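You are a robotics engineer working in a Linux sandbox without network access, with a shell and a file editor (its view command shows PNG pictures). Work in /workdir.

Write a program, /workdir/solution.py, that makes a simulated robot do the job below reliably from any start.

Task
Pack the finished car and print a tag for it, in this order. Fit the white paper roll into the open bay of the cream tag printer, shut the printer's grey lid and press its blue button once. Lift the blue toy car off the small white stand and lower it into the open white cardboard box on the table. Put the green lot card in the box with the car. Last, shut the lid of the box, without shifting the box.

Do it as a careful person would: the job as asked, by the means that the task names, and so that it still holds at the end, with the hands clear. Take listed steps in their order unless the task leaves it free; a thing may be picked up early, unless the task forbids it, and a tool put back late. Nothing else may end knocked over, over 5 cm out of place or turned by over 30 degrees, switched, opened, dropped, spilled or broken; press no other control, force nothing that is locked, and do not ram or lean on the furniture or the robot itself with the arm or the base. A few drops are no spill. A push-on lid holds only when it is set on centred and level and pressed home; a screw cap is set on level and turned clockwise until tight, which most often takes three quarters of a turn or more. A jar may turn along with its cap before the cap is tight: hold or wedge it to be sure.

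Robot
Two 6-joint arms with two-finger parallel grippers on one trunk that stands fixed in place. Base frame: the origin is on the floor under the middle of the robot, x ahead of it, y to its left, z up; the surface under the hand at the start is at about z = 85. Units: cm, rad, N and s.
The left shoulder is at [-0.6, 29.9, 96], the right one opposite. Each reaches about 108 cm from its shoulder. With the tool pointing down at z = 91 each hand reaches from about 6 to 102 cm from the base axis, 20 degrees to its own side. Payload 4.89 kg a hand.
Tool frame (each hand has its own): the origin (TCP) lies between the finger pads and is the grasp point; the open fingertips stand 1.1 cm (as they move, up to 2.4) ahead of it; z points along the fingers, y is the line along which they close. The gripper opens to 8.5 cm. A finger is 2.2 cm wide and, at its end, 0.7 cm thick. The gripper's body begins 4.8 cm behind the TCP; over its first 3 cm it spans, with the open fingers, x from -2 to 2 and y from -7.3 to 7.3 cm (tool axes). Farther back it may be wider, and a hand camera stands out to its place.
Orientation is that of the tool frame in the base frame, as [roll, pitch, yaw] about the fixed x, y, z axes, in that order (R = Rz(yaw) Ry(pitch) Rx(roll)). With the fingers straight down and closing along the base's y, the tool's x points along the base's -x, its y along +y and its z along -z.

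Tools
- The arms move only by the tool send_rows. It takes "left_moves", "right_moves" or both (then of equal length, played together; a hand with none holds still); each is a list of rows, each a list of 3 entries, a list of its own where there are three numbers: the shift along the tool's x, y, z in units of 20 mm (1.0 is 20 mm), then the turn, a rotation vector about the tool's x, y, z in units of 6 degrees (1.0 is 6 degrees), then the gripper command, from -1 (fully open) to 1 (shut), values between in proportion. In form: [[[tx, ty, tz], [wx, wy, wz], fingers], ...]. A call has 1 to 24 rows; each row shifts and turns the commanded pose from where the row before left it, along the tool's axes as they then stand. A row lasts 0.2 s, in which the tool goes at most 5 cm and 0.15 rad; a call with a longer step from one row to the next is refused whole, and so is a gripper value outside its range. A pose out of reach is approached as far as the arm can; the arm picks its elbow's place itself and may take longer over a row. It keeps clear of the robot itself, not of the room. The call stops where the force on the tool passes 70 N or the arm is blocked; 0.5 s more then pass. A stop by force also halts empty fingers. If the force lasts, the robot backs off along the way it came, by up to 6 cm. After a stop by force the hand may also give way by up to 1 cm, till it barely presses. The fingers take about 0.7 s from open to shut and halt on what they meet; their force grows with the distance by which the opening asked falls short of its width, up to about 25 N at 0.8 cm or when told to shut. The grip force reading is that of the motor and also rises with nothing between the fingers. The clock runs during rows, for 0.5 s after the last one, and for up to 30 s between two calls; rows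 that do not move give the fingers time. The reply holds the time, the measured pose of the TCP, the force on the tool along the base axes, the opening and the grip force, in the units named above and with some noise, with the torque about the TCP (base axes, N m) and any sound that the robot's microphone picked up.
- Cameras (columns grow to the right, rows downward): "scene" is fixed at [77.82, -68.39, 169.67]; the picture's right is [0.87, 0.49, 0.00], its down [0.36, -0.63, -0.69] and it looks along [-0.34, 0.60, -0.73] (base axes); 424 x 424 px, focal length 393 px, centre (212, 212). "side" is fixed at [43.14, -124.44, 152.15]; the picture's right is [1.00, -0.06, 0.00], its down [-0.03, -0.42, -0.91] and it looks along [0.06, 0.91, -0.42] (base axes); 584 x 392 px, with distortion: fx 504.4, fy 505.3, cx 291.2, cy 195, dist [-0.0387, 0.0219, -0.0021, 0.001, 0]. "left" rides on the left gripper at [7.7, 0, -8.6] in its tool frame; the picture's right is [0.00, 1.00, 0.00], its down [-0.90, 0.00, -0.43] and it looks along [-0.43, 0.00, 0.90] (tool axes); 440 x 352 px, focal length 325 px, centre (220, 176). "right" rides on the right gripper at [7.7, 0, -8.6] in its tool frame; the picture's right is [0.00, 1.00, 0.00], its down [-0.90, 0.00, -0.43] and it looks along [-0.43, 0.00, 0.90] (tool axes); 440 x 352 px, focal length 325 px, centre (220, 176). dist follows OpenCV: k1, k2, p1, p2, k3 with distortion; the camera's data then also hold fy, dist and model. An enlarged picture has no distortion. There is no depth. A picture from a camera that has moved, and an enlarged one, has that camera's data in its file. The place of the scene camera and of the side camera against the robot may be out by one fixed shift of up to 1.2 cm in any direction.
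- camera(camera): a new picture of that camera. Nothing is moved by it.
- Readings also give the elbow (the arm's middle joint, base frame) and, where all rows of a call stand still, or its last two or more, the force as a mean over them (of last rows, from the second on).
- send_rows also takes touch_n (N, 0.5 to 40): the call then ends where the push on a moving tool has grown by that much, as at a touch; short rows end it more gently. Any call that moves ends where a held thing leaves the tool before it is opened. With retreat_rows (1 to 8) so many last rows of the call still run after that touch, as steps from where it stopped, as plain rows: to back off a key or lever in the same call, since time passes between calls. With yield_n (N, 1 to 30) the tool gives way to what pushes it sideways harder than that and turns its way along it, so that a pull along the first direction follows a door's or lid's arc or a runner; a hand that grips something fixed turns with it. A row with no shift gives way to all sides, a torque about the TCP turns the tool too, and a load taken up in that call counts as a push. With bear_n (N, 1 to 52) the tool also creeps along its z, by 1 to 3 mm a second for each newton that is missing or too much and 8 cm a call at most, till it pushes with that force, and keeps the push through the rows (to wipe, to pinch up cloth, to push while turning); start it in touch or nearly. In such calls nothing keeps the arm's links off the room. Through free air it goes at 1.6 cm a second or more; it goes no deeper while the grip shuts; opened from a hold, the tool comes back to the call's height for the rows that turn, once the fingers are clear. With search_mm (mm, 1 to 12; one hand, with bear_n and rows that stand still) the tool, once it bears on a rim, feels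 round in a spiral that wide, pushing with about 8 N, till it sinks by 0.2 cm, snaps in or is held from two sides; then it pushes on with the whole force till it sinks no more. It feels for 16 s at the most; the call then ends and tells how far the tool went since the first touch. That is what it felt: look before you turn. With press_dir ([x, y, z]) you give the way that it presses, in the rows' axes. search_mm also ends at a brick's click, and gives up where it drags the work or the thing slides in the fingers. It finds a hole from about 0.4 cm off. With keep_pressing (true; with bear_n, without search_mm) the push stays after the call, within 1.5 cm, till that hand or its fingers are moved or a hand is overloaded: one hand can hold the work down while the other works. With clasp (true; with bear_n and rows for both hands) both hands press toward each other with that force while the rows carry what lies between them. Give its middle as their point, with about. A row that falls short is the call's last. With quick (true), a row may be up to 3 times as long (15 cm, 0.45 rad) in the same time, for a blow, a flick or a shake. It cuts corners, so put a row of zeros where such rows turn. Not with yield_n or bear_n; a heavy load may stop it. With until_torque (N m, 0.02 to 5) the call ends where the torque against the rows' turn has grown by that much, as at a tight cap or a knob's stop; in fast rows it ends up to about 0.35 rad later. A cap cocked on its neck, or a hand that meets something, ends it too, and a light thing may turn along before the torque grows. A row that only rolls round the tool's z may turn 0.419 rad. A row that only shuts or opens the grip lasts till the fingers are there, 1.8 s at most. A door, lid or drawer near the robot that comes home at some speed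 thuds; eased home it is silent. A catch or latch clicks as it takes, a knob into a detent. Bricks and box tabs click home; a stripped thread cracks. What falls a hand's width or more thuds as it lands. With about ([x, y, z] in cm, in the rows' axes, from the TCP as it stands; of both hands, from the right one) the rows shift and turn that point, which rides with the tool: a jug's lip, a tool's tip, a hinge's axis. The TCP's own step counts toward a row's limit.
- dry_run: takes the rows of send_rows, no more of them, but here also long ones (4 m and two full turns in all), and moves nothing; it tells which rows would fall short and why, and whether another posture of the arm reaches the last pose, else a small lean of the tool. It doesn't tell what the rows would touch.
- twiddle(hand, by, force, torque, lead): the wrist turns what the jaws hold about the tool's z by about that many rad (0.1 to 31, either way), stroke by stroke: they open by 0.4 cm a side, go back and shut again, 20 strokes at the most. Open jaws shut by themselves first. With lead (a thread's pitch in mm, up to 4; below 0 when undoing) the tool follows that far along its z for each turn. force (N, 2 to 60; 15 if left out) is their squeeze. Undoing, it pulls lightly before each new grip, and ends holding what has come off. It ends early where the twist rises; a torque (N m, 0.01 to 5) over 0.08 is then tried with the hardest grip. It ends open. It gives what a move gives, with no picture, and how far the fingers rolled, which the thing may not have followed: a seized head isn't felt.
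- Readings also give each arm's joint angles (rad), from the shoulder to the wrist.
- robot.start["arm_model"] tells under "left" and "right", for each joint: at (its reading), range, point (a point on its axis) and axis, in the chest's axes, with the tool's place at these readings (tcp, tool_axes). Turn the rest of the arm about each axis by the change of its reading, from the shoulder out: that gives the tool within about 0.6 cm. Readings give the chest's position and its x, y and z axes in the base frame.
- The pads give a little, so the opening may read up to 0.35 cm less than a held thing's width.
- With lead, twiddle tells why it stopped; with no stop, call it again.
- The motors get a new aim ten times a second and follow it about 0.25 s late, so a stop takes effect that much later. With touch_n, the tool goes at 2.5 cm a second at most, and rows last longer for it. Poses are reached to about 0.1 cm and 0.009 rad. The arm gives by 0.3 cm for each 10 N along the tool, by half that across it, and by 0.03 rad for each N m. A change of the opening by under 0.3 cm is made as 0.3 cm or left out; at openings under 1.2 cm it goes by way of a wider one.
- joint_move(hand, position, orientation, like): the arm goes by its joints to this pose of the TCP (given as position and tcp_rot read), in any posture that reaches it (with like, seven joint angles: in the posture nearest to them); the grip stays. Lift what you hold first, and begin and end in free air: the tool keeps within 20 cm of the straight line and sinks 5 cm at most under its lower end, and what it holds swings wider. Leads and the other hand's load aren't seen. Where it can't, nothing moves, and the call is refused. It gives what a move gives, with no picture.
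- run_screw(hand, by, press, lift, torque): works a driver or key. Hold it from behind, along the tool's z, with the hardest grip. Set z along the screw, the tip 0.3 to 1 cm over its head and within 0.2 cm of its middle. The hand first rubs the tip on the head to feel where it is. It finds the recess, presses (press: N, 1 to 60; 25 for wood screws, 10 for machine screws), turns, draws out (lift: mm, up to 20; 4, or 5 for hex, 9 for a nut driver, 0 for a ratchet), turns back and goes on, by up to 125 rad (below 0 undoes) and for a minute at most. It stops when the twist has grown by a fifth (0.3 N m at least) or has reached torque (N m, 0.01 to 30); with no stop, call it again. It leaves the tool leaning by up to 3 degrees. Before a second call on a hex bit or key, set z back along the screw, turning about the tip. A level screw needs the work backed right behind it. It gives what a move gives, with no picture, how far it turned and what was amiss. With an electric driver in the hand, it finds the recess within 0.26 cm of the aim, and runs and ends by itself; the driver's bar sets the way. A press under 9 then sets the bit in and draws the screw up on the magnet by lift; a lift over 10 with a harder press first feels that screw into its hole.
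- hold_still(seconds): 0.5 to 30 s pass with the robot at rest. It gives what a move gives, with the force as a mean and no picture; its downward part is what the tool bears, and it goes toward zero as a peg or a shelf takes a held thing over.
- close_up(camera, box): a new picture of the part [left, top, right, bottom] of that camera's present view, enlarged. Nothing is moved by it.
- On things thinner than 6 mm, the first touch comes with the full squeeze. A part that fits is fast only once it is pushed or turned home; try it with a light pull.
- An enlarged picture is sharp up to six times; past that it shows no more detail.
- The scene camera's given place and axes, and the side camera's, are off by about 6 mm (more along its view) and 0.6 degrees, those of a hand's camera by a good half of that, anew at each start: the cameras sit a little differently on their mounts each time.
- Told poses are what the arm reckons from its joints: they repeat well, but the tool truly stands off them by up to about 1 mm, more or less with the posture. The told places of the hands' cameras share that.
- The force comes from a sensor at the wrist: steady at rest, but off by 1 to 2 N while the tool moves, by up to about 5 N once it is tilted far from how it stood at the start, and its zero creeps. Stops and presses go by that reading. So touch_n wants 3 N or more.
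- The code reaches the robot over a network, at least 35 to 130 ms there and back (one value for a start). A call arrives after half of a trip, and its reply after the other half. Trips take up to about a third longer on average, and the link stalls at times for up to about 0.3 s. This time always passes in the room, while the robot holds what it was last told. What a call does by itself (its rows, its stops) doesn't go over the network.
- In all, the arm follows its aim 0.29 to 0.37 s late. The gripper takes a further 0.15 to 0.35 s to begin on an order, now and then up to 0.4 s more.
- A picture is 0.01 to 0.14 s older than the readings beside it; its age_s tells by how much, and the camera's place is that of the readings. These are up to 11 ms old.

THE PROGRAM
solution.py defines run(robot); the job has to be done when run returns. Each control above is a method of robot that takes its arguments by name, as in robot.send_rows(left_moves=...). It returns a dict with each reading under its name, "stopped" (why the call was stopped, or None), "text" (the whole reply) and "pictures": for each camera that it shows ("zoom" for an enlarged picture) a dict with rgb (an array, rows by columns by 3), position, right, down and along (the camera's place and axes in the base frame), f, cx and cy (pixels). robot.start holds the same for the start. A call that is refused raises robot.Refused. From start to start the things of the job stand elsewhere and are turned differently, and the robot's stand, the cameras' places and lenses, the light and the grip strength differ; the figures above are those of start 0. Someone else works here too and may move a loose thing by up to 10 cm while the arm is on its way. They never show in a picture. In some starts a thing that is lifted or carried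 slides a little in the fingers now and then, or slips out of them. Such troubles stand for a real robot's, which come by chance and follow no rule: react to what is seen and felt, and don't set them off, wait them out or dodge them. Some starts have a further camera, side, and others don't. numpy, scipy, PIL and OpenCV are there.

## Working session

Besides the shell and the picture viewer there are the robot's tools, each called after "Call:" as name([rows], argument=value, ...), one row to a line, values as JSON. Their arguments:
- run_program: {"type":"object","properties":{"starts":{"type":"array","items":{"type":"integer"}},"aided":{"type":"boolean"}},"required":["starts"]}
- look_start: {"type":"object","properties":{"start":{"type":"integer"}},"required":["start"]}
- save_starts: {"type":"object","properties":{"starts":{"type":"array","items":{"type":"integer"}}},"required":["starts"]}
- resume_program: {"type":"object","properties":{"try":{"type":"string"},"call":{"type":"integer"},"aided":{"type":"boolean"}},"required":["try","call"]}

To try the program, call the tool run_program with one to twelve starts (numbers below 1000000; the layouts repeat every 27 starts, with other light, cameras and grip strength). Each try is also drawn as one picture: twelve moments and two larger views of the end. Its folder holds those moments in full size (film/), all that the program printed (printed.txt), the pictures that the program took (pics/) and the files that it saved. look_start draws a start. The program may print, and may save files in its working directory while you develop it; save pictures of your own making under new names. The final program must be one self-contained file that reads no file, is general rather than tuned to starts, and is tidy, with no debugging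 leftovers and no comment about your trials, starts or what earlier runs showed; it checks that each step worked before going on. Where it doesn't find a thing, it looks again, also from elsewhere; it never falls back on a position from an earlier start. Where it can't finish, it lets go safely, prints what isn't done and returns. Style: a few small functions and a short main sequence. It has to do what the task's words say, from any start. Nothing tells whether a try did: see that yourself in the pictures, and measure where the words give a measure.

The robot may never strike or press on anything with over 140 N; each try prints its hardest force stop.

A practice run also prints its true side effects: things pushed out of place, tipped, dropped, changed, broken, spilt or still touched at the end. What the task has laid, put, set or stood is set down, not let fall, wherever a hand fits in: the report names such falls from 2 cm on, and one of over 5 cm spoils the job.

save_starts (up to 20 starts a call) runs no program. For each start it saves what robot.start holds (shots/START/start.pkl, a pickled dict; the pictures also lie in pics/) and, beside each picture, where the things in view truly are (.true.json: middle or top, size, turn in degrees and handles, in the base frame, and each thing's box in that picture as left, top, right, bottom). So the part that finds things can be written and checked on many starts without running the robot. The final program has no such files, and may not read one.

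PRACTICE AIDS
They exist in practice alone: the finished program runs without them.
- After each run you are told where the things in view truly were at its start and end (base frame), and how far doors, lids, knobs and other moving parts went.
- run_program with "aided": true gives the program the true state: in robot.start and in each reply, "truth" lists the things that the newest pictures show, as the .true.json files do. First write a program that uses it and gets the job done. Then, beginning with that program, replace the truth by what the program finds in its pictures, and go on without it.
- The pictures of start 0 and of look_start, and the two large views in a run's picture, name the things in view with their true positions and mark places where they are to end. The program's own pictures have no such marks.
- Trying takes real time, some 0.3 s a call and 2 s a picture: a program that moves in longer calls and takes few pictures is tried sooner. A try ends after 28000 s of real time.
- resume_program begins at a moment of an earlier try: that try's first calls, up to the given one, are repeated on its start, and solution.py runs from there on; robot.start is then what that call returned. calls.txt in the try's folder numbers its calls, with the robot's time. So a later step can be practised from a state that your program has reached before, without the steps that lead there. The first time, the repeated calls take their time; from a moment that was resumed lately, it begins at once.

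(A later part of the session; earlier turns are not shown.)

```bash
cd /workdir; mkdir -p dev view; cat > dev/summ.py <<'E'
import json,glob,pickle,sys
for s in range(40):
    T={}
    for f in glob.glob(f'shots/{s}/pics/*.true.json'):
        for t in json.load(open(f))['things']: T[t['name']]=t
    st=pickle.load(open(f'shots/{s}/start.pkl','rb'))
    print('==',s,list(st['pictures']), st['left_position'],st['right_position'],st['chest position'], st['pictures']['scene']['position'], st['pictures']['left']['f'],st['pictures']['left']['rgb'].shape)
    if s>=27: continue
    for n in ['tag roll','printer roll bay','printer lid','print button','toy car','toy box','box lid','lot card','tape measure','cordless screwdriver']:
        t=T.get(n)
        if t: print('   ',n,{k:v for k,v in t.items() if k not in('name','box','moves','shut_open','handles')})
    print('    other',[n for n in T if n not in ['tag roll','printer roll bay','printer lid','print button','toy car','toy box','box lid','lot card','tape measure','cordless screwdriver']])
E
python3 dev/summ.py | sed "s/'//g" | cut -c1-200 | head -150
```

```text
== 0 [scene, right, left, side] [37.54, 9.66, 127.7] [47.27, -30.18, 123.85] [-0.02, -0.01, 96.01] [ 77.82 -68.39 169.67] 324.8 (352, 440, 3)
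    tag roll {centre: [44.0, -15.0, 88.0], size: [5.8, 5.8, 6.0], yaw: -42.0, tilt: 0, foot_top_z: [85.0, 91.0]}
    printer roll bay {top: [84.4, -25.5, 86.4], size: [7.2, 8.6], yaw: -90.0}
    printer lid {centre: [89.1, -25.5, 98.4], axis: [0.0, 1.0, 0.0], pivot: [89.8, -25.5, 93.8], now: 80.0}
    print button {centre: [77.5, -28.9, 93.5], axis: [0.0, 0.0, -1.0], now: -0.0}
    toy car {centre: [58.7, 34.2, 91.5], size: [8.4, 16.4, 5.4], yaw: -35.0, tilt: 0, foot_top_z: [88.7, 94.2]}
    toy box {centre: [36.6, 1.7, 89.3], size: [19.5, 11.2, 8.6], yaw: -81.0, tilt: 0, foot_top_z: [85.0, 93.6]}
    box lid {centre: [43.1, 2.7, 99.8], axis: [-0.15, 0.99, 0.0], pivot: [42.1, 2.5, 93.7], now: 100.0}
    lot card {centre: [39.0, -37.0, 91.7], size: [12.7, 7.6, 0.0], yaw: -90.0, tilt: 7, foot_top_z: [90.8, 92.6]}
    tape measure {centre: [39.0, -37.0, 88.3], size: [7.2, 3.2, 6.7], yaw: -90.0, tilt: 1, foot_top_z: [85.0, 91.7]}
    cordless screwdriver {centre: [63.5, -11.5, 97.5], size: [3.4, 3.4, 17.7], yaw: -90.0, tilt: 0, foot_top_z: [88.6, 106.3]}
    other [direction switch, spare wheel, parts tray]
== 1 [scene, right, left, side] [45.21, 14.62, 119.26] [42.43, -21.1, 125.84] [-0.0, -0.02, 96.0] [ 76.44  69.73 166.08] 324.8 (352, 440, 3)
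    tag roll {centre: [36.9, -9.1, 88.0], size: [5.8, 5.8, 6.0], yaw: 146.0, tilt: 0, foot_top_z: [85.0, 91.0]}
    printer lid {centre: [89.1, -25.5, 98.4], axis: [0.0, 1.0, 0.0], pivot: [89.8, -25.5, 93.8], now: 80.0}
    print button {centre: [77.5, -28.9, 93.5], axis: [0.0, 0.0, -1.0], now: -0.0}
    toy car {centre: [58.7, 34.2, 91.5], size: [8.4, 16.4, 5.4], yaw: -35.0, tilt: 0, foot_top_z: [88.7, 94.2]}
    toy box {centre: [37.0, 11.1, 89.3], size: [19.5, 11.2, 8.6], yaw: -1.0, tilt: 0, foot_top_z: [85.0, 93.6]}
    box lid {centre: [37.1, 17.7, 99.8], axis: [-1.0, 0.01, 0.0], pivot: [37.1, 16.7, 93.7], now: 100.0}
    lot card {centre: [38.9, -37.0, 91.7], size: [12.7, 7.6, 0.0], yaw: -90.0, tilt: 7, foot_top_z: [90.8, 92.6]}
    cordless screwdriver {centre: [63.5, -11.5, 97.5], size: [3.4, 3.4, 17.7], yaw: -90.0, tilt: 0, foot_top_z: [88.6, 106.3]}
    other [direction switch, bonnet screw, front left wheel, front right wheel, car roof, start button, roof screw]
== 2 [scene, right, left, side] [37.98, 7.83, 123.13] [45.07, -33.28, 125.03] [-0.01, 0.0, 96.02] [105.56  59.05 156.2 ] 324.8 (352, 440, 3)
    tag roll {centre: [45.8, -23.6, 88.0], size: [5.8, 5.8, 6.0], yaw: -66.0, tilt: 0, foot_top_z: [85.0, 91.0]}
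    printer lid {centre: [94.1, -30.5, 98.4], axis: [0.0, 1.0, 0.0], pivot: [94.8, -30.5, 93.8], now: 80.0}
    print button {centre: [82.5, -33.9, 93.5], axis: [0.0, 0.0, -1.0], now: -0.0}
    toy car {centre: [63.7, 29.2, 91.5], size: [8.4, 16.4, 5.4], yaw: -35.0, tilt: 0, foot_top_z: [88.7, 94.2]}
    toy box {centre: [41.8, -1.9, 89.3], size: [19.5, 11.2, 8.6], yaw: 177.0, tilt: 0, foot_top_z: [85.0, 93.6]}
    box lid {centre: [41.5, -8.5, 99.8], axis: [1.0, -0.05, 0.0], pivot: [41.5, -7.5, 93.7], now: 100.0}
    lot card {centre: [44.0, -42.0, 91.7], size: [12.7, 7.6, 0.0], yaw: -90.0, tilt: 7, foot_top_z: [90.8, 92.6]}
    tape measure {centre: [44.0, -42.0, 88.3], size: [7.2, 3.2, 6.7], yaw: -90.0, tilt: 1, foot_top_z: [85.0, 91.7]}
    cordless screwdriver {centre: [68.5, -16.5, 97.5], size: [3.4, 3.4, 17.7], yaw: -90.0, tilt: 0, foot_top_z: [88.6, 106.3]}
    other [spare wheel, parts tray, front right wheel, car roof]
== 3 [scene, right, left, side] [44.82, 15.45, 123.66] [43.5, -18.85, 125.94] [-0.0, -0.02, 96.01] [ 99.76  56.3  169.93] 324.8 (352, 440, 3)
    tag roll {centre: [47.9, -18.2, 88.0], size: [5.8, 5.8, 6.0], yaw: 16.0, tilt: 0, foot_top_z: [85.0, 91.0]}
    printer lid {centre: [89.1, -20.5, 98.4], axis: [0.0, 1.0, 0.0], pivot: [89.8, -20.5, 93.8], now: 80.0}
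    print button {centre: [77.5, -23.9, 93.5], axis: [0.0, 0.0, -1.0], now: -0.0}
    toy car {centre: [58.7, 39.2, 91.5], size: [8.4, 16.4, 5.4], yaw: -35.0, tilt: 0, foot_top_z: [88.7, 94.2]}
    toy box {centre: [38.6, 8.6, 89.3], size: [19.5, 11.2, 8.6], yaw: -14.0, tilt: 0, foot_top_z: [85.0, 93.6]}
    box lid {centre: [40.2, 15.0, 99.8], axis: [-0.97, 0.24, 0.0], pivot: [39.9, 14.0, 93.7], now: 100.0}
    lot card {centre: [38.9, -32.0, 91.7], size: [12.7, 7.6, 0.0], yaw: -90.0, tilt: 7, foot_top_z: [90.8, 92.6]}
    tape measure {centre: [39.0, -32.0, 88.3], size: [7.2, 3.2, 6.7], yaw: -90.0, tilt: 1, foot_top_z: [85.0, 91.7]}
    cordless screwdriver {centre: [63.5, -6.5, 97.5], size: [3.4, 3.4, 17.7], yaw: -90.0, tilt: 0, foot_top_z: [88.6, 106.3]}
    other [direction switch, start button, bonnet screw, stop button, car roof, front left wheel, front right wheel]
== 4 [scene, right, left, side] [38.22, 6.86, 125.93] [51.82, -36.33, 122.92] [-0.02, -0.02, 96.0] [ 47.5   62.87 176.87] 324.8 (352, 440, 3)
    tag roll {centre: [46.9, -21.1, 88.0], size: [5.8, 5.8, 6.0], yaw: 140.0, tilt: 0, foot_top_z: [85.0, 91.0]}
    printer lid {centre: [89.1, -25.5, 98.4], axis: [0.0, 1.0, 0.0], pivot: [89.8, -25.5, 93.8], now: 80.0}
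    print button {centre: [77.5, -28.9, 93.5], axis: [0.0, 0.0, -1.0], now: -0.0}
    toy car {centre: [58.7, 34.2, 91.5], size: [8.4, 16.4, 5.4], yaw: -35.0, tilt: 0, foot_top_z: [88.7, 94.2]}
    toy box {centre: [48.0, 3.7, 89.3], size: [19.5, 11.2, 8.6], yaw: 171.0, tilt: 0, foot_top_z: [85.0, 93.6]}
    box lid {centre: [46.9, -2.8, 99.8], axis: [0.99, -0.16, 0.0], pivot: [47.1, -1.8, 93.7], now: 100.0}
    lot card {centre: [39.0, -37.0, 91.7], size: [12.7, 7.6, 0.0], yaw: -90.0, tilt: 7, foot_top_z: [90.8, 92.6]}
    tape measure {centre: [39.0, -37.0, 88.3], size: [7.2, 3.2, 6.7], yaw: -90.0, tilt: 1, foot_top_z: [85.0, 91.7]}
    cordless screwdriver {centre: [63.5, -11.5, 97.5], size: [3.4, 3.4, 17.7], yaw: -90.0, tilt: 0, foot_top_z: [88.6, 106.3]}
    other [spare wheel, parts tray, bench scale tare button, bench scale]
== 5 [scene, right, left, side] [38.14, 7.22, 121.55] [51.16, -31.43, 118.13] [-0.01, 0.0, 95.99] [ 91.96 -68.2  211.41] 324.8 (352, 440, 3)
    tag roll {centre: [49.1, -25.5, 88.0], size: [5.8, 5.8, 6.0], yaw: -140.0, tilt: 0, foot_top_z: [85.0, 91.0]}
    printer roll bay {top: [89.4, -25.5, 86.4], size: [7.2, 8.6], yaw: -90.0}
    printer lid {centre: [94.1, -25.5, 98.4], axis: [0.0, 1.0, 0.0], pivot: [94.8, -25.5, 93.8], now: 80.0}
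    print button {centre: [82.5, -28.9, 93.5], axis: [0.0, 0.0, -1.0], now: -0.0}
    toy car {centre: [63.7, 34.2, 91.5], size: [8.4, 16.4, 5.4], yaw: -35.0, tilt: 0, foot_top_z: [88.7, 94.2]}
    toy box {centre: [46.9, -5.5, 89.3], size: [19.5, 11.2, 8.6], yaw: -87.0, tilt: 0, foot_top_z: [85.0, 93.6]}
    box lid {centre: [53.5, -5.2, 99.8], axis: [-0.05, 1.0, 0.0], pivot: [52.5, -5.2, 93.7], now: 100.0}
    lot card {centre: [43.9, -37.0, 91.7], size: [12.7, 7.6, 0.0], yaw: -90.0, tilt: 7, foot_top_z: [90.8, 92.6]}
    tape measure {centre: [44.0, -37.0, 88.3], size: [7.2, 3.2, 6.7], yaw: -90.0, tilt: 1, foot_top_z: [85.0, 91.7]}
    cordless screwdriver {centre: [68.5, -11.5, 97.5], size: [3.4, 3.4, 17.7], yaw: -90.0, tilt: 0, foot_top_z: [88.6, 106.3]}
    other [direction switch, spare wheel, parts tray]
== 6 [scene, right, left, side] [37.15, 11.27, 124.94] [34.59, -17.66, 128.52] [-0.0, -0.02, 96.0] [101.26  59.13 171.39] 324.8 (352, 440, 3)
    tag roll {centre: [50.1, -13.1, 88.0], size: [5.8, 5.8, 6.0], yaw: 118.0, tilt: 0, foot_top_z: [85.0, 91.0]}
    printer lid {centre: [94.1, -20.5, 98.4], axis: [0.0, 1.0, 0.0], pivot: [94.8, -20.5, 93.8], now: 80.0}
    print button {centre: [82.5, -23.9, 93.5], axis: [0.0, 0.0, -1.0], now: -0.0}
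    toy car {centre: [63.7, 39.2, 91.5], size: [8.4, 16.4, 5.4], yaw: -35.0, tilt: 0, foot_top_z: [88.7, 94.2]}
    toy box {centre: [43.6, 7.7, 89.3], size: [19.5, 11.2, 8.6], yaw: 110.0, tilt: 0, foot_top_z: [85.0, 93.6]}
    box lid {centre: [37.4, 5.4, 99.8], axis: [0.35, -0.94, 0.0], pivot: [38.4, 5.7, 93.7], now: 100.0}
    lot card {centre: [44.0, -32.0, 91.7], size: [12.7, 7.6, 0.0], yaw: -90.0, tilt: 7, foot_top_z: [90.8, 92.6]}
    tape measure {centre: [44.0, -32.0, 88.3], size: [7.2, 3.2, 6.7], yaw: -90.0, tilt: 1, foot_top_z: [85.0, 91.7]}
    other [direction switch]
== 7 [scene, right, left, side] [52.27, 20.18, 119.25] [48.53, -27.94, 118.44] [0.01, 0.01, 95.99] [ 57.94  81.8  153.47] 324.8 (352, 440, 3)
    tag roll {centre: [40.2, -6.4, 88.0], size: [5.8, 5.8, 6.0], yaw: -14.0, tilt: 0, foot_top_z: [85.0, 91.0]}
    printer lid {centre: [89.1, -25.5, 98.4], axis: [0.0, 1.0, 0.0], pivot: [89.8, -25.5, 93.8], now: 80.0}
    print button {centre: [77.5, -28.9, 93.5], axis: [0.0, 0.0, -1.0], now: -0.0}
    toy car {centre: [58.7, 34.2, 91.5], size: [8.4, 16.4, 5.4], yaw: -35.0, tilt: 0, foot_top_z: [88.7, 94.2]}
    toy box {centre: [44.4, 10.7, 89.3], size: [19.5, 11.2, 8.6], yaw: 92.0, tilt: 0, foot_top_z: [85.0, 93.6]}
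    box lid {centre: [37.8, 10.5, 99.8], axis: [0.03, -1.0, 0.0], pivot: [38.8, 10.6, 93.7], now: 100.0}
    lot card {centre: [39.0, -37.0, 91.7], size: [12.7, 7.6, 0.0], yaw: -90.0, tilt: 7, foot_top_z: [90.8, 92.6]}
    tape measure {centre: [39.0, -37.0, 88.3], size: [7.2, 3.2, 6.7], yaw: -90.0, tilt: 1, foot_top_z: [85.0, 91.7]}
    cordless screwdriver {centre: [63.5, -11.5, 97.5], size: [3.4, 3.4, 17.7], yaw: -90.0, tilt: 0, foot_top_z: [88.6, 106.3]}
    other [direction switch, bonnet screw, car roof, roof screw, front right wheel, spare wheel, parts tray]
== 8 [scene, right, left, side] [43.73, 18.35, 123.11] [48.65, -27.83, 125.23] [-0.01, 0.0, 95.99] [ 86.29  55.58 177.18] 324.8 (352, 440, 3)
    tag roll {centre: [38.3, -10.6, 88.0], size: [5.8, 5.8, 6.0], yaw: -14.0, tilt: 0, foot_top_z: [85.0, 91.0]}
    printer lid {centre: [89.1, -25.5, 98.4], axis: [0.0, 1.0, 0.0], pivot: [89.8, -25.5, 93.8], now: 80.0}
    print button {centre: [77.5, -28.9, 93.5], axis: [0.0, 0.0, -1.0], now: -0.0}
    toy car {centre: [58.7, 34.2, 91.5], size: [8.4, 16.4, 5.4], yaw: -35.0, tilt: 0, foot_top_z: [88.7, 94.2]}
    toy box {centre: [34.4, 14.5, 89.3], size: [19.5, 11.2, 8.6], yaw: -89.0, tilt: 0, foot_top_z: [85.0, 93.6]}
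    box lid {centre: [41.0, 14.6, 99.8], axis: [-0.01, 1.0, 0.0], pivot: [40.0, 14.6, 93.7], now: 100.0}
    lot card {centre: [38.9, -37.0, 91.7], size: [12.7, 7.6, 0.0], yaw: -90.0, tilt: 7, foot_top_z: [90.8, 92.6]}
    tape measure {centre: [39.0, -37.0, 88.3], size: [7.2, 3.2, 6.7], yaw: -90.0, tilt: 1, foot_top_z: [85.0, 91.7]}
    cordless screwdriver {centre: [63.5, -11.5, 97.5], size: [3.4, 3.4, 17.7], yaw: -90.0, tilt: 0, foot_top_z: [88.6, 106.3]}
    other [direction switch, bonnet screw, car roof, front right wheel, roof screw, front left wheel]
== 9 [scene, right, left, side] [38.27, 6.33, 122.08] [48.65, -27.87, 124.47] [0.0, 0.01, 96.0] [ 24.45  82.3  153.91] 324.8 (352, 440, 3)
    tag roll {centre: [49.7, -21.3, 88.0], size: [5.8, 5.8, 6.0], yaw: 158.0, tilt: 0, foot_top_z: [85.0, 91.0]}
    printer lid {centre: [94.1, -20.5, 98.4], axis: [0.0, 1.0, 0.0], pivot: [94.8, -20.5, 93.8], now: 80.0}
    print button {centre: [82.5, -23.9, 93.5], axis: [0.0, 0.0, -1.0], now: -0.0}
    toy car {centre: [63.7, 39.2, 91.5], size: [8.4, 16.4, 5.4], yaw: -35.0, tilt: 0, foot_top_z: [88.7, 94.2]}
    toy box {centre: [46.2, -1.7, 89.3], size: [19.5, 11.2, 8.6], yaw: -89.0, tilt: 0, foot_top_z: [85.0, 93.6]}
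    box lid {centre: [52.8, -1.6, 99.8], axis: [-0.01, 1.0, 0.0], pivot: [51.8, -1.6, 93.7], now: 100.0}
    lot card {centre: [43.9, -32.0, 91.7], size: [12.7, 7.6, 0.0], yaw: -90.0, tilt: 7, foot_top_z: [90.8, 92.6]}
    tape measure {centre: [44.0, -32.0, 88.3], size: [7.2, 3.2, 6.7], yaw: -90.0, tilt: 1, foot_top_z: [85.0, 91.7]}
    cordless screwdriver {centre: [68.5, -6.5, 97.5], size: [3.4, 3.4, 17.7], yaw: -90.0, tilt: 0, foot_top_z: [88.6, 106.3]}
    other [direction switch, spare wheel, parts tray]
== 10 [scene, right, left, side] [38.05, 7.64, 122.97] [46.62, -39.05, 124.18] [-0.01, 0.0, 96.0] [ 93.88 -70.92 163.77] 324.8 (352, 440, 3)
    tag roll {centre: [41.0, -30.2, 88.0], size: [5.8, 5.8, 6.0], yaw: -112.0, tilt: 0, foot_top_z: [85.0, 91.0]}
    printer roll bay {top: [89.4, -30.5, 86.4], size: [7.2, 8.6], yaw: -90.0}
    printer lid {centre: [94.1, -30.5, 98.4], axis: [0.0, 1.0, 0.0], pivot: [94.8, -30.5, 93.8], now: 80.0}
    print button {centre: [82.5, -33.9, 93.5], axis: [0.0, 0.0, -1.0], now: -0.0}
    toy car {centre: [63.7, 29.2, 91.5], size: [8.4, 16.4, 5.4], yaw: -35.0, tilt: 0, foot_top_z: [88.7, 94.2]}
    toy box {centre: [41.4, 2.6, 89.3], size: [19.5, 11.2, 8.6], yaw: 1.0, tilt: 0, foot_top_z: [85.0, 93.6]}
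    box lid {centre: [41.3, 9.2, 99.8], axis: [-1.0, -0.01, 0.0], pivot: [41.3, 8.2, 93.7], now: 100.0}
    lot card {centre: [43.9, -42.0, 91.7], size: [12.7, 7.6, 0.0], yaw: -90.0, tilt: 7, foot_top_z: [90.8, 92.6]}
    tape measure {centre: [44.0, -42.0, 88.3], size: [7.2, 3.2, 6.7], yaw: -90.0, tilt: 1, foot_top_z: [85.0, 91.7]}
    cordless screwdriver {centre: [68.5, -16.5, 97.5], size: [3.4, 3.4, 17.7], yaw: -90.0, tilt: 0, foot_top_z: [88.6, 106.3]}
    other [direction switch, spare wheel, parts tray]
== 11 [scene, right, left, side] [36.63, 12.58, 127.47] [46.15, -31.83, 123.39] [0.0, -0.03, 96.0] [ 88.14  78.62 203.32] 324.8 (352, 440, 3)
    tag roll {centre: [42.8, -9.8, 88.0], size: [5.8, 5.8, 6.0], yaw: -116.0, tilt: 0, foot_top_z: [85.0, 91.0]}
    printer lid {centre: [89.1, -25.5, 98.4], axis: [0.0, 1.0, 0.0], pivot: [89.8, -25.5, 93.8], now: 80.0}
    print button {centre: [77.5, -28.9, 93.5], axis: [0.0, 0.0, -1.0], now: -0.0}
    toy car {centre: [58.7, 34.2, 91.5], size: [8.4, 16.4, 5.4], yaw: -35.0, tilt: 0, foot_top_z: [88.7, 94.2]}
    toy box {centre: [39.7, 12.4, 89.3], size: [19.5, 11.2, 8.6], yaw: 125.0, tilt: 0, foot_top_z: [85.0, 93.6]}
    box lid {centre: [34.3, 8.7, 99.8], axis: [0.57, -0.82, 0.0], pivot: [35.1, 9.2, 93.7], now: 100.0}
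    lot card {centre: [39.0, -37.0, 91.7], size: [12.7, 7.6, 0.0], yaw: -90.0, tilt: 7, foot_top_z: [90.8, 92.6]}
    tape measure {centre: [39.0, -37.0, 88.3], size: [7.2, 3.2, 6.7], yaw: -90.0, tilt: 1, foot_top_z: [85.0, 91.7]}
    cordless screwdriver {centre: [63.5, -11.5, 97.5], size: [3.4, 3.4, 17.7], yaw: -90.0, tilt: 0, foot_top_z: [88.6, 106.3]}
    other [direction switch, spare wheel, parts tray, bench scale tare button]
== 12 [scene, right, left, side] [46.91, 6.75, 119.31] [45.52, -32.62, 120.63] [-0.0, 0.0, 96.0] [ 81.62  68.61 162.51] 324.8 (352, 440, 3)
    tag roll {centre: [46.4, -25.5, 88.0], size: [5.8, 5.8, 6.0], yaw: -102.0, tilt: 0, foot_top_z: [85.0, 91.0]}
    printer lid {centre: [94.1, -30.5, 98.4], axis: [0.0, 1.0, 0.0], pivot: [94.8, -30.5, 93.8], now: 80.0}
    print button {centre: [82.5, -33.9, 93.5], axis: [0.0, 0.0, -1.0], now: -0.0}
    toy car {centre: [63.7, 29.2, 91.5], size: [8.4, 16.4, 5.4], yaw: -35.0, tilt: 0, foot_top_z: [88.7, 94.2]}
    toy box {centre: [43.0, 2.2, 89.3], size: [19.5, 11.2, 8.6], yaw: -65.0, tilt: 0, foot_top_z: [85.0, 93.6]}
    box lid {centre: [49.0, 5.0, 99.8], axis: [-0.42, 0.91, 0.0], pivot: [48.1, 4.6, 93.7], now: 100.0}
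    lot card {centre: [44.0, -42.0, 91.7], size: [12.7, 7.6, 0.0], yaw: -90.0, tilt: 7, foot_top_z: [90.8, 92.6]}
    tape measure {centre: [44.0, -42.0, 88.3], size: [7.2, 3.2, 6.7], yaw: -90.0, tilt: 1, foot_top_z: [85.0, 91.7]}
    cordless screwdriver {centre: [68.5, -16.5, 97.5], size: [3.4, 3.4, 17.7], yaw: -90.0, tilt: 0, foot_top_z: [88.6, 106.3]}
    other [direction switch, bonnet screw, car roof, start button, front right wheel, spare wheel, stop button]
== 13 [scene, right, left, side] [46.35, 9.97, 115.72] [51.28, -28.24, 123.03] [0.0, 0.02, 96.0] [100.52 103.27 227.62] 324.8 (352, 440, 3)
    tag roll {centre: [44.2, -6.0, 88.0], size: [5.8, 5.8, 6.0], yaw: 7.0, tilt: 0, foot_top_z: [85.0, 91.0]}
    printer lid {centre: [89.1, -30.5, 98.4], axis: [0.0, 1.0, 0.0], pivot: [89.8, -30.5, 93.8], now: 80.0}
    print button {centre: [77.5, -33.9, 93.5], axis: [0.0, 0.0, -1.0], now: -0.0}
    toy car {centre: [58.7, 29.2, 91.5], size: [8.4, 16.4, 5.4], yaw: -35.0, tilt: 0, foot_top_z: [88.7, 94.2]}
    toy box {centre: [38.5, 21.0, 89.3], size: [19.5, 11.2, 8.6], yaw: 127.0, tilt: 0, foot_top_z: [85.0, 93.6]}
```

```bash
cd /workdir; cat > dev/mont.py <<'E'
import sys,cv2,numpy as np
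def mont(files,cols,out,scale=1.0,labels=None):
    ims=[cv2.imread(f) if isinstance(f,str) else f for f in files]
    ims=[cv2.resize(i,None,fx=scale,fy=scale,interpolation=cv2.INTER_AREA if scale<1 else cv2.INTER_CUBIC) for i in ims]
    h=max(i.shape[0] for i in ims);w=max(i.shape[1] for i in ims)
    rows=(len(ims)+cols-1)//cols
    M=np.zeros((rows*h,cols*w,3),np.uint8)
    for k,i in enumerate(ims):
        i=i.copy()
        if labels: cv2.putText(i,str(labels[k]),(4,16),0,0.55,(0,0,255),2)
        M[k//cols*h:k//cols*h+i.shape[0],k%cols*w:k%cols*w+i.shape[1]]=i
    cv2.imwrite(out,M)
E
python3 -c "
import sys; sys.path.insert(0,'dev')
from mont import mont
mont([f'shots/{s}/pics/000_scene.png' for s in range(12)],4,'view/m1.png',labels=list(range(12)))
mont([f'shots/{s}/pics/000_scene.png' for s in range(12,27)],4,'view/m2.png',labels=list(range(12,27)))
"
```

```text
(no output)
```

View /workdir/view/m1.png

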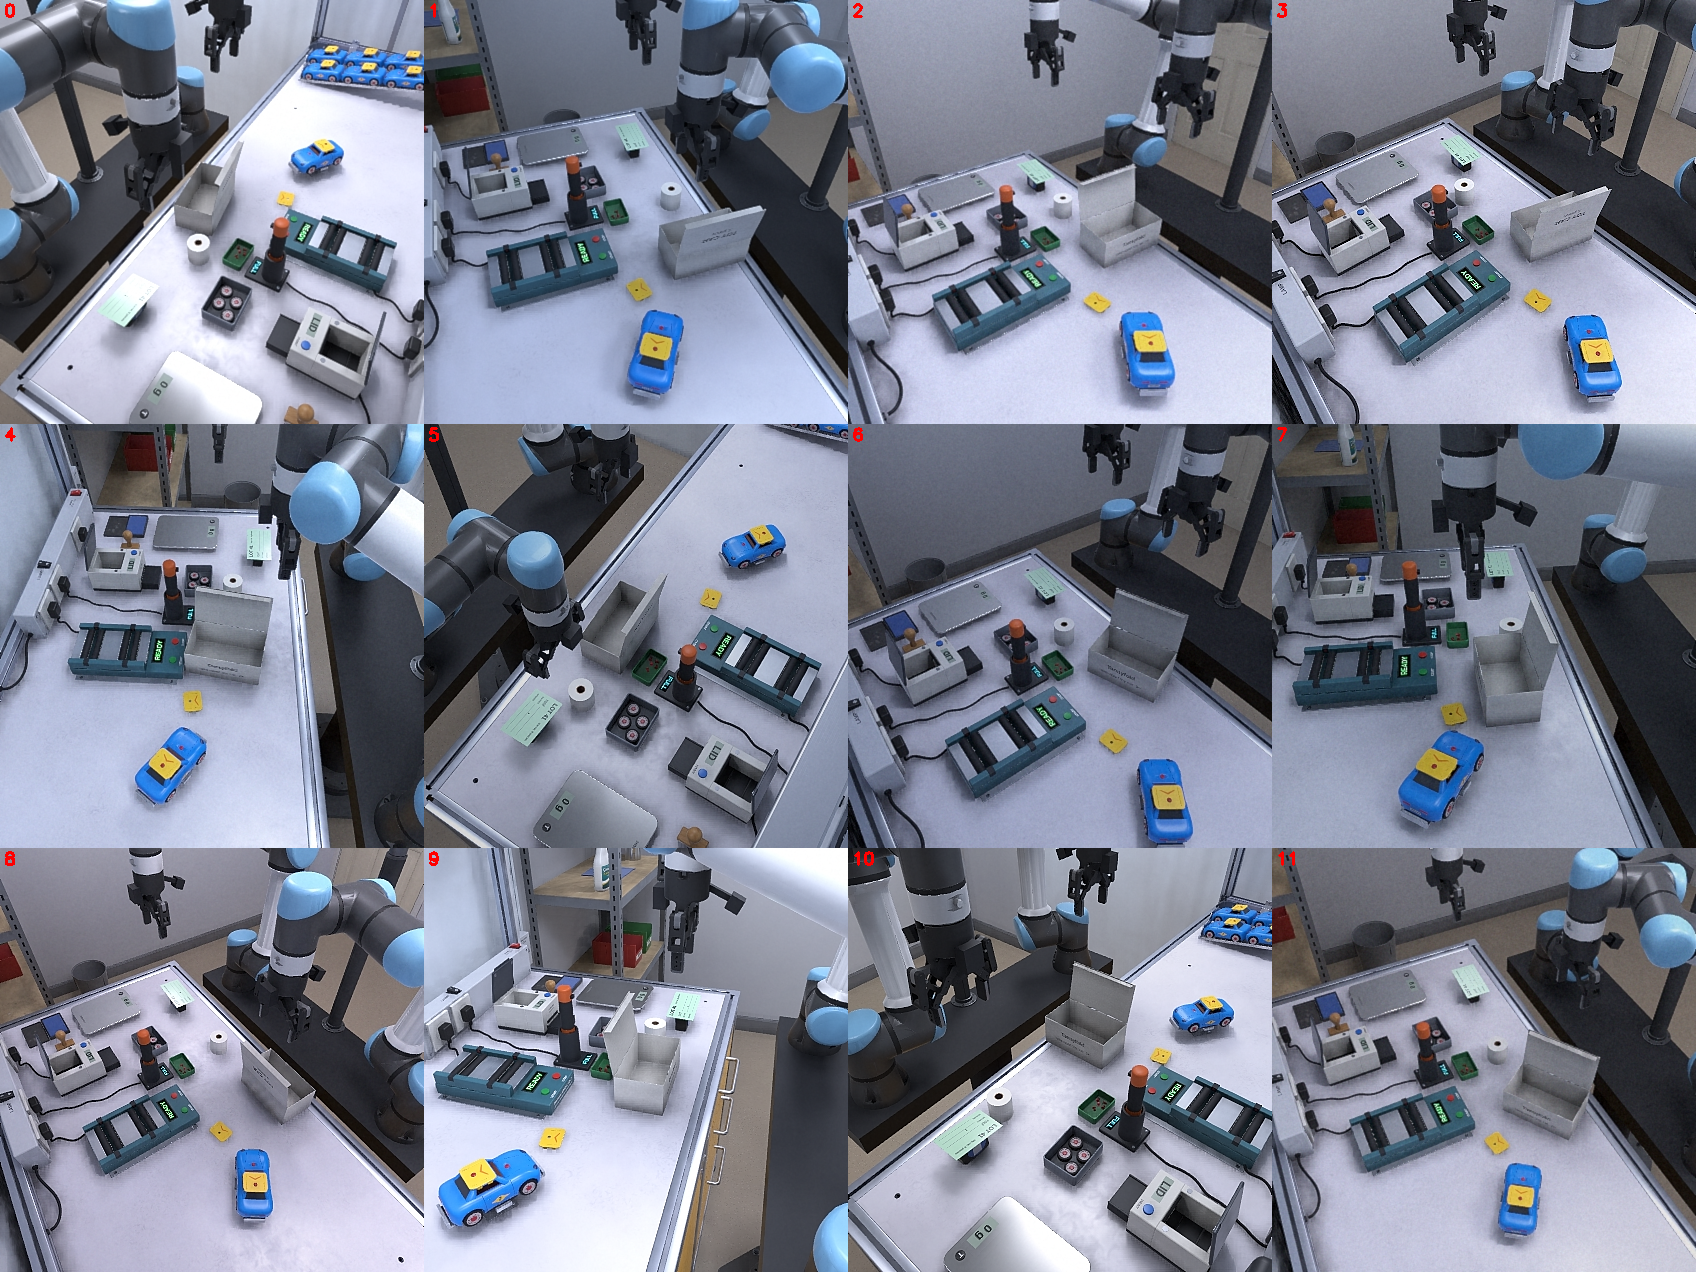

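```bash
cd /workdir; cat > dev/summ.py <<'E'
import json,glob,pickle,sys
for s in range(40):
    T={}
    for f in glob.glob(f'shots/{s}/pics/*.true.json'):
        for t in json.load(open(f))['things']: T[t['name']]=t
    st=pickle.load(open(f'shots/{s}/start.pkl','rb'))
    g=lambda n:T[n]['centre'][:2] if n in T else None
    print(s,'S' if 'side' in st['pictures'] else '-','roll',g('tag roll'),'box',g('toy box'),T['toy box']['yaw'],T['box lid']['now'],'btn',g('print button'),'car',g('toy car'),T.get('toy car',{}).get('yaw'),'card',g('lot card'), st['pictures']['left']['f'])
E
python3 dev/summ.py
```

```text
0 S roll [44.0, -15.0] box [36.6, 1.7] -81.0 100.0 btn [77.5, -28.9] car [58.7, 34.2] -35.0 card [39.0, -37.0] 324.8
1 S roll [36.9, -9.1] box [37.0, 11.1] -1.0 100.0 btn [77.5, -28.9] car [58.7, 34.2] -35.0 card [38.9, -37.0] 324.8
2 S roll [45.8, -23.6] box [41.8, -1.9] 177.0 100.0 btn [82.5, -33.9] car [63.7, 29.2] -35.0 card [44.0, -42.0] 324.8
3 S roll [47.9, -18.2] box [38.6, 8.6] -14.0 100.0 btn [77.5, -23.9] car [58.7, 39.2] -35.0 card [38.9, -32.0] 324.8
4 S roll [46.9, -21.1] box [48.0, 3.7] 171.0 100.0 btn [77.5, -28.9] car [58.7, 34.2] -35.0 card [39.0, -37.0] 324.8
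5 S roll [49.1, -25.5] box [46.9, -5.5] -87.0 100.0 btn [82.5, -28.9] car [63.7, 34.2] -35.0 card [43.9, -37.0] 324.8
6 S roll [50.1, -13.1] box [43.6, 7.7] 110.0 100.0 btn [82.5, -23.9] car [63.7, 39.2] -35.0 card [44.0, -32.0] 324.8
7 S roll [40.2, -6.4] box [44.4, 10.7] 92.0 100.0 btn [77.5, -28.9] car [58.7, 34.2] -35.0 card [39.0, -37.0] 324.8
8 S roll [38.3, -10.6] box [34.4, 14.5] -89.0 100.0 btn [77.5, -28.9] car [58.7, 34.2] -35.0 card [38.9, -37.0] 324.8
9 S roll [49.7, -21.3] box [46.2, -1.7] -89.0 100.0 btn [82.5, -23.9] car [63.7, 39.2] -35.0 card [43.9, -32.0] 324.8
10 S roll [41.0, -30.2] box [41.4, 2.6] 1.0 100.0 btn [82.5, -33.9] car [63.7, 29.2] -35.0 card [43.9, -42.0] 324.8
11 S roll [42.8, -9.8] box [39.7, 12.4] 125.0 100.0 btn [77.5, -28.9] car [58.7, 34.2] -35.0 card [39.0, -37.0] 324.8
12 S roll [46.4, -25.5] box [43.0, 2.2] -65.0 100.0 btn [82.5, -33.9] car [63.7, 29.2] -35.0 card [44.0, -42.0] 324.8
13 S roll [44.2, -6.0] box [38.5, 21.0] 127.0 100.0 btn [77.5, -33.9] car [58.7, 29.2] -35.0 card [39.0, -42.0] 324.8
14 S roll [43.4, -4.2] box [36.5, 18.6] -94.0 100.0 btn [77.5, -23.9] car [58.7, 39.2] -35.0 card [39.0, -32.0] 324.8
15 S roll [47.4, -8.5] box [46.4, 22.1] -89.0 100.0 btn [82.5, -23.9] car [63.7, 39.2] -35.0 card [43.9, -32.0] 324.8
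16 S roll [45.6, -26.8] box [38.9, 12.9] -117.0 100.0 btn [77.5, -28.9] car [58.7, 34.2] -35.0 card [38.9, -37.0] 324.8
17 S roll [48.0, -8.7] box [43.7, 9.8] -6.0 100.0 btn [82.5, -28.9] car [63.7, 34.2] -35.0 card [44.0, -37.0] 324.8
18 S roll [38.7, -23.2] box [43.5, 4.1] 106.0 100.0 btn [82.5, -28.9] car [63.7, 34.2] -35.0 card [43.9, -37.0] 324.8
19 S roll [33.5, -13.9] box [39.7, 9.0] 46.0 100.0 btn [77.5, -28.9] car [58.7, 34.2] -35.0 card [38.9, -37.0] 324.8
20 S roll [47.7, -19.6] box [41.3, 14.9] 87.0 98.6 btn [77.5, -23.9] car [58.7, 39.2] -35.0 card [39.0, -32.0] 324.8
21 S roll [44.6, -15.9] box [39.5, 12.5] 115.0 100.0 btn [77.5, -33.9] car [58.7, 29.2] -35.0 card [39.0, -42.0] 324.8
22 S roll [35.9, -18.5] box [38.1, 2.2] 10.0 100.0 btn [77.5, -33.9] car [58.7, 29.2] -35.0 card [39.0, -42.0] 324.8
23 S roll [37.8, -28.0] box [41.7, 10.5] -95.0 100.0 btn [77.5, -28.9] car [58.7, 34.2] -35.0 card [38.9, -37.0] 324.8
24 S roll [39.4, -13.5] box [35.5, 2.8] 71.0 100.0 btn [77.5, -33.9] car [58.7, 29.2] -35.0 card [39.0, -42.0] 324.8
25 S roll [42.5, -9.9] box [42.0, 28.8] -80.0 100.0 btn [77.5, -23.9] car [58.7, 39.2] -35.0 card [38.9, -32.0] 324.8
26 S roll [35.3, -22.8] box [35.9, -3.3] 111.0 100.0 btn [77.5, -28.9] car [58.7, 34.2] -35.0 card [39.0, -37.0] 324.8
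27 S roll [44.0, -15.0] box [36.6, 1.7] -81.0 100.0 btn [77.5, -28.9] car [58.7, 34.2] -35.0 card [39.0, -37.0] 324.8
28 S roll [36.9, -9.1] box [37.0, 11.1] -1.0 100.0 btn [77.5, -28.9] car [58.7, 34.2] -35.0 card [39.0, -37.0] 324.8
29 S roll [45.8, -23.6] box [41.8, -1.9] 177.0 100.0 btn [82.5, -33.9] car [63.7, 29.2] -35.0 card [43.9, -42.0] 324.8
30 S roll [47.9, -18.2] box [38.6, 8.6] -14.0 100.0 btn [77.5, -23.9] car [58.7, 39.2] -35.0 card [39.0, -32.0] 324.8
31 S roll [46.9, -21.1] box [48.0, 3.7] 171.0 100.0 btn [77.5, -28.9] car [58.7, 34.2] -35.0 card [38.9, -37.0] 324.8
32 S roll [49.1, -25.5] box [46.9, -5.5] -87.0 100.0 btn [82.5, -28.9] car [63.7, 34.2] -35.0 card [44.0, -37.0] 324.8
33 S roll [50.1, -13.1] box [43.6, 7.7] 110.0 100.0 btn [82.5, -23.9] car [63.7, 39.2] -35.0 card [43.9, -32.0] 324.8
34 S roll [40.2, -6.4] box [44.4, 10.7] 92.0 100.0 btn [77.5, -28.9] car [58.7, 34.2] -35.0 card [39.0, -37.0] 324.8
35 S roll [38.3, -10.6] box [34.4, 14.5] -89.0 100.0 btn [77.5, -28.9] car [58.7, 34.2] -35.0 card [39.0, -37.0] 324.8
36 S roll [49.7, -21.3] box [46.2, -1.7] -89.0 100.0 btn [82.5, -23.9] car [63.7, 39.2] -35.0 card [43.9, -32.0] 324.8
37 S roll [41.0, -30.2] box [41.4, 2.6] 1.0 100.0 btn [82.5, -33.9] car [63.7, 29.2] -35.0 card [43.9, -42.0] 324.8
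38 S roll [42.8, -9.8] box [39.7, 12.4] 125.0 100.0 btn [77.5, -28.9] car [58.7, 34.2] -35.0 card [38.9, -37.0] 324.8
39 S roll [46.4, -25.5] box [43.0, 2.2] -65.0 100.0 btn [82.5, -33.9] car [63.7, 29.2] -35.0 card [44.0, -42.0] 324.8
```

```bash
cd /workdir; cat > dev/base.py <<'E'
import numpy as np, cv2, pickle
from scipy.spatial.transform import Rotation as Rot
def down(yaw=0.0):
    return Rot.from_euler('z',yaw).as_matrix()@np.diag([-1.,1,-1])
class Bot:
    def __init__(s,robot):
        s.r=robot; s.last=robot.start; s.g={'left':-1,'right':-1}
        s.truth={}
        s.take(robot.start)
    def take(s,rep):
        if 'left_position' in rep: s.last=rep
        for t in rep.get('truth',[]) if isinstance(rep.get('truth',[]),list) else rep['truth']['things']: s.truth[t['name']]=t
        return rep
    def pose(s,h):
        return np.array(s.last[h+'_position'],float),Rot.from_euler('xyz',s.last[h+'_tcp_rot']).as_matrix()
    def rows(s,p0,R0,p,R,g,step=4.0,turn=0.14):
        w=Rot.from_matrix(R0.T@R).as_rotvec()
        n=int(max(1,np.ceil(np.linalg.norm(p-p0)/step),np.ceil(np.linalg.norm(w)/turn)))
        out=[];Rk=R0
        for k in range(n):
            out.append([list(Rk.T@(p-p0)/n/2),list(w/n/np.radians(6)),g])
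            Rk=Rk@Rot.from_rotvec(w/n).as_matrix()
        return out
    def move(s,h,p,R=None,g=None,step=4.0,**kw):
        p0,R0=s.pose(h)
        if R is None:R=R0
        if g is not None:s.g[h]=g
        rows=s.rows(p0,R0,np.array(p,float),R,s.g[h],step)
        for i in range(0,len(rows),24):
            rep=s.take(s.r.send_rows(**{h+'_moves':rows[i:i+24]},**kw))
            if rep['stopped']: print('stopped',rep['stopped']);break
        return rep
    def grip(s,h,g):
        s.g[h]=g
        return s.take(s.r.send_rows(**{h+'_moves':[[[0,0,0],[0,0,0],g]]}))
    def pic(s,c):
        return s.take(s.r.camera(camera=c))['pictures'][c]
E
cat > solution.py <<'E'
import sys; sys.path.insert(0,'/workdir/dev')
from base import *
def run(robot):
    b=Bot(robot)
    print(list(robot.start.keys()))
    print(type(robot.start.get('truth')))
    r=b.move('right',[78,-25.5,114],down(0))
    print(r['text']); print(list(r['pictures']))
    b.pic('right')
    r=b.move('right',[82,-25.5,108],down(0))
    b.pic('right')
    r=robot.close_up(camera='right',box=[110,40,330,216]); print(r['text'],{k:v for k,v in r['pictures']['zoom'].items() if k!='rgb'},r['pictures']['zoom']['rgb'].shape)
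    r=b.move('right',[45,-37,104],down(0))
    b.pic('right')
    r=b.move('left',[62,34,110],down(0))
    b.pic('left')
    r=b.move('left',[60,33,104],down(np.radians(55)))
    b.pic('left')
    r=robot.close_up(camera='scene',box=[270,120,360,200])
    r=robot.close_up(camera='side',box=[270,130,340,190])
    r=robot.close_up(camera='side',box=[200,250,290,330])
    r=robot.close_up(camera='side',box=[380,180,500,290])
    r=robot.close_up(camera='scene',box=[270,290,400,410])
    r=robot.close_up(camera='scene',box=[160,130,270,250])
    r=b.move('left',[44,2,120],down(0))
    b.pic('left')
    r=b.grip('left',1); print(r['text'])
    b.pic('left')
    print(robot.dry_run(right_moves=b.rows(*b.pose('right'),np.array([95,-30,95.]),down(0),-1,step=100))['text'])
E
```

```text
(no output)
```

Call:
run_program(starts=[0], aided=true)

```text
start 0: the program ran to its end; ended at 16 s after 22 calls; force stops 0; side effects: none; picture: runs/003_start0/film.png
truly, at the start (base frame, cm): tag roll middle [44.0, -15.0, 88.0], turned -42.0 degrees; printer roll bay top [84.4, -25.5, 86.4], turned -90.0 degrees; printer lid middle [89.1, -25.5, 98.4], turned to 80.0 degrees (shut 0.0, open 105.0); print button middle [77.5, -28.9, 93.5], slid to -0.0 (shut 0.0, open 0.3); toy car middle [58.7, 34.2, 91.5], turned -35.0 degrees; toy box middle [36.6, 1.7, 89.3], turned -81.0 degrees; lot card middle [39.0, -37.0, 91.7], turned -90.0 degrees; box lid middle [43.1, 2.7, 99.8], turned to 100.0 degrees (shut 0.0, open 150.0); direction switch middle [61.6, -11.5, 103.9], slid to -0.5 (shut -0.5, open 0.5); cordless screwdriver middle [63.5, -11.5, 97.5], turned -90.0 degrees; tape measure middle [39.0, -37.0, 88.3], turned -90.0 degrees; spare wheel middle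 [55.7, -25.3, 86.0], turned -47.0 degrees; parts tray middle [57.5, -24.5, 86.8], turned -88.0 degrees; spare wheel middle [55.8, -21.5, 86.0], turned -82.0 degrees; spare wheel middle [59.1, -27.2, 86.0], turned -71.0 degrees; spare wheel middle [59.3, -23.1, 86.0], turned -58.0 degrees
truly, at the end (base frame, cm): tag roll middle [44.0, -15.0, 88.0], turned -42.0 degrees; printer roll bay top [84.4, -25.5, 86.4], turned -90.0 degrees; printer lid middle [89.1, -25.5, 98.4], turned to 80.0 degrees (shut 0.0, open 105.0); print button middle [77.5, -28.9, 93.5], slid to -0.0 (shut 0.0, open 0.3); toy car middle [58.7, 34.2, 91.5], turned -35.0 degrees; toy box middle [36.6, 1.7, 89.3], turned -81.0 degrees; lot card middle [39.0, -37.0, 91.7], turned -90.0 degrees; box lid middle [43.1, 2.7, 99.8], turned to 100.0 degrees (shut 0.0, open 150.0); tape measure middle [39.0, -37.0, 88.3], turned -90.0 degrees; spare wheel middle [55.7, -25.3, 86.0], turned -47.0 degrees; spare wheel middle [59.1, -27.2, 86.0], turned -71.0 degrees; parts tray middle [57.5, -24.5, 86.8], turned -88.0 degrees; bench scale tare button middle [54.9, -54.0, 86.9], slid to -0.0 (shut 0.0, open 0.2); spare wheel middle [55.8, -21.5, 86.0], turned -82.0 degrees; spare wheel middle [59.3, -23.1, 86.0], turned -58.0 degrees; direction switch middle [61.6, -11.5, 103.9], slid to -0.5 (shut -0.5, open 0.5)
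truly, parts that move: printer lid turns from 0 (shut) to 105 (open) degrees: 80 at the start, 80 to 80 on the way, 80 at the end; print button slides from 0 (shut) to 3 (open) mm: -0 at the start, -0 to -0 on the way, -0 at the end; box lid turns from 0 (shut) to 150 (open) degrees: 100 at the start, 100 to 100 on the way, 100 at the end; direction switch slides from -5 (shut) to 5 (open) mm: -5 at the start, -5 to -5 on the way, -5 at the end; lamp switch turns from -12 (shut) to 12 (open) degrees: -12 at the start, -12 to -12 on the way, -12 at the end; bench scale tare button slides from 0 (shut) to 2 (open) mm: -0 at the start, -0 to -0 on the way, -0 at the end; rear left wheel turns from 0 (shut) to 360 (open) degrees: 0 at the start, 0 to 0 on the way, 0 at the end; front left wheel turns from 0 (shut) to 360 (open) degrees: 0 at the start, 0 to 0 on the way, 0 at the end
e', 'left_torque', 'left_gripper_width', 'left_grip_force', 'left_joint angles', 'left_elbow', 'right_position', 'right_tcp_rot', 'right_contact_force', 'right_torque', 'right_gripper_width', 'right_grip_force', 'right_joint angles', 'right_elbow', 'chest position', 'chest axes', 'truth', 'pictures', 'arm_model']
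<class 'list'>
t: 2.5
left_position: [37.51, 9.67, 127.72]
left_tcp_rot: [-3.142, 0.002, 3.141]
left_contact_force: [0.0, 0.1, 0.0]
left_torque: [-0.03, 0.01, 0.01]
left_gripper_width: 8.51
left_grip_force: 0.0
left_joint angles: [0.497, -0.086, 0.0, 1.304, 1.218, 1.573, 0.497]
left_elbow: [2.47, 43.1, 138.29]
right_position: [77.89, -25.45, 114.05]
right_tcp_rot: [-3.141, -0.002, 3.141]
right_contact_force: [0.5, -0.1, 0.3]
right_torque: [0.02, 0.05, 0.01]
right_gripper_width: 8.51
right_grip_force: 0.1
right_joint angles: [0.044, 0.602, 0.0, 0.782, 1.382, 1.571, 0.044]
right_elbow: [29.99, -40.3, 130.99]
right joints allow a turn about the tool's z of: [2.967, -2.967]
chest position: [-0.03, 0.0, 96.01]
chest axes: [[1.0, 0.0001, 0.0002], [-0.0001, 1.0, -0.0001], [-0.0002, 0.0001, 1.0]]
[]
2.00 times; it has an f, cx and cy of its own {'position': array([ 74.35, -25.5 , 116.56]), 'right': array([-1.9e-03,  1.0e+00, -1.0e-04]), 'down': array([0.9032, 0.0017, 0.4292]), 'along': array([ 4.292e-01,  7.000e-04, -9.032e-01]), 'f': 649.5, 'cx': 220.0, 'cy': 272.0, 'age_s': 0.049} (352, 440, 3)
t: 16.1
left_position: [43.86, 2.1, 120.08]
left_tcp_rot: [3.141, 0.002, 3.14]
left_contact_force: [-0.7, -0.2, 0.0]
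left_mean force: [-0.24, 0.01, 0.05]
left_torque: [0.0, -0.1, 0.01]
left_gripper_width: 0.0
left_grip_force: 20.7
left_joint angles: [0.565, 0.108, 0.0, 1.307, 1.417, 1.573, 0.565]
left_elbow: [9.5, 38.9, 138.21]
right_position: [45.0, -37.06, 103.87]
right_tcp_rot: [3.14, 0.001, -3.141]
right_contact_force: [-0.2, -0.2, 0.0]
right_mean force: [-0.11, -0.14, 0.08]
right_torque: [0.04, -0.04, 0.0]
right_gripper_width: 8.51
right_grip_force: 0.0
right_joint angles: [-0.223, -0.269, 0.0, 2.07, 1.803, 1.569, -0.223]
right_elbow: [-4.79, -38.82, 136.99]
left joints allow a turn about the tool's z of: [3.491, -2.443]
chest position: [-0.02, -0.01, 96.01]
chest axes: [[1.0, 0.0, 0.0], [0.0, 1.0, 0.0], [0.0, 0.0, 1.0]]
right hand would fall short: row 1 (row 1: joint 3 at its end (1 is at the shoulder); short by 0.4 cm and 0.0 rad; no clear posture reaches the last pose from here; it does with the tool turned by [0.0, -0.262, 0.0] rad about the base axes)
```

```bash
cd /workdir; ls runs/003_start0 runs/003_start0/pics | grep -v json | tr '\n' ' '; cat runs/003_start0/calls.txt | cut -c1-150 | head -30; python3 -c "
import sys,glob; sys.path.insert(0,'dev')
from mont import mont
f=sorted(glob.glob('runs/003_start0/pics/*.png'))[4:]
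mont(f,4,'view/m1.png',labels=[x.split('/')[-1] for x in f])
"
```

```text
runs/003_start0: calls.txt film film.png pics printed.txt solution.py  runs/003_start0/pics: 000_left.png 000_right.png 000_scene.png 000_side.png 002_right.png 004_right.png 005_zoom.png 008_right.png 010_left.png 012_left.png 013_zoom.png 014_zoom.png 015_zoom.png 017_zoom.png 018_zoom.png 019_zoom.png 021_left.png 023_left.png 1 2.5 s send_rows
2 2.5 s camera
3 3.8 s send_rows
4 3.8 s camera
5 3.9 s close_up
6 6.5 s send_rows
7 6.6 s camera
8 9.2 s send_rows
9 9.3 s camera
10 11.4 s send_rows
11 11.4 s camera
12 11.5 s close_up
13 11.5 s close_up
14 11.6 s close_up
15 11.7 s close_up
16 11.7 s close_up
17 11.8 s close_up
18 14.4 s send_rows
19 14.5 s camera
20 16.1 s send_rows
21 16.2 s camera
22 16.2 s dry_run
```

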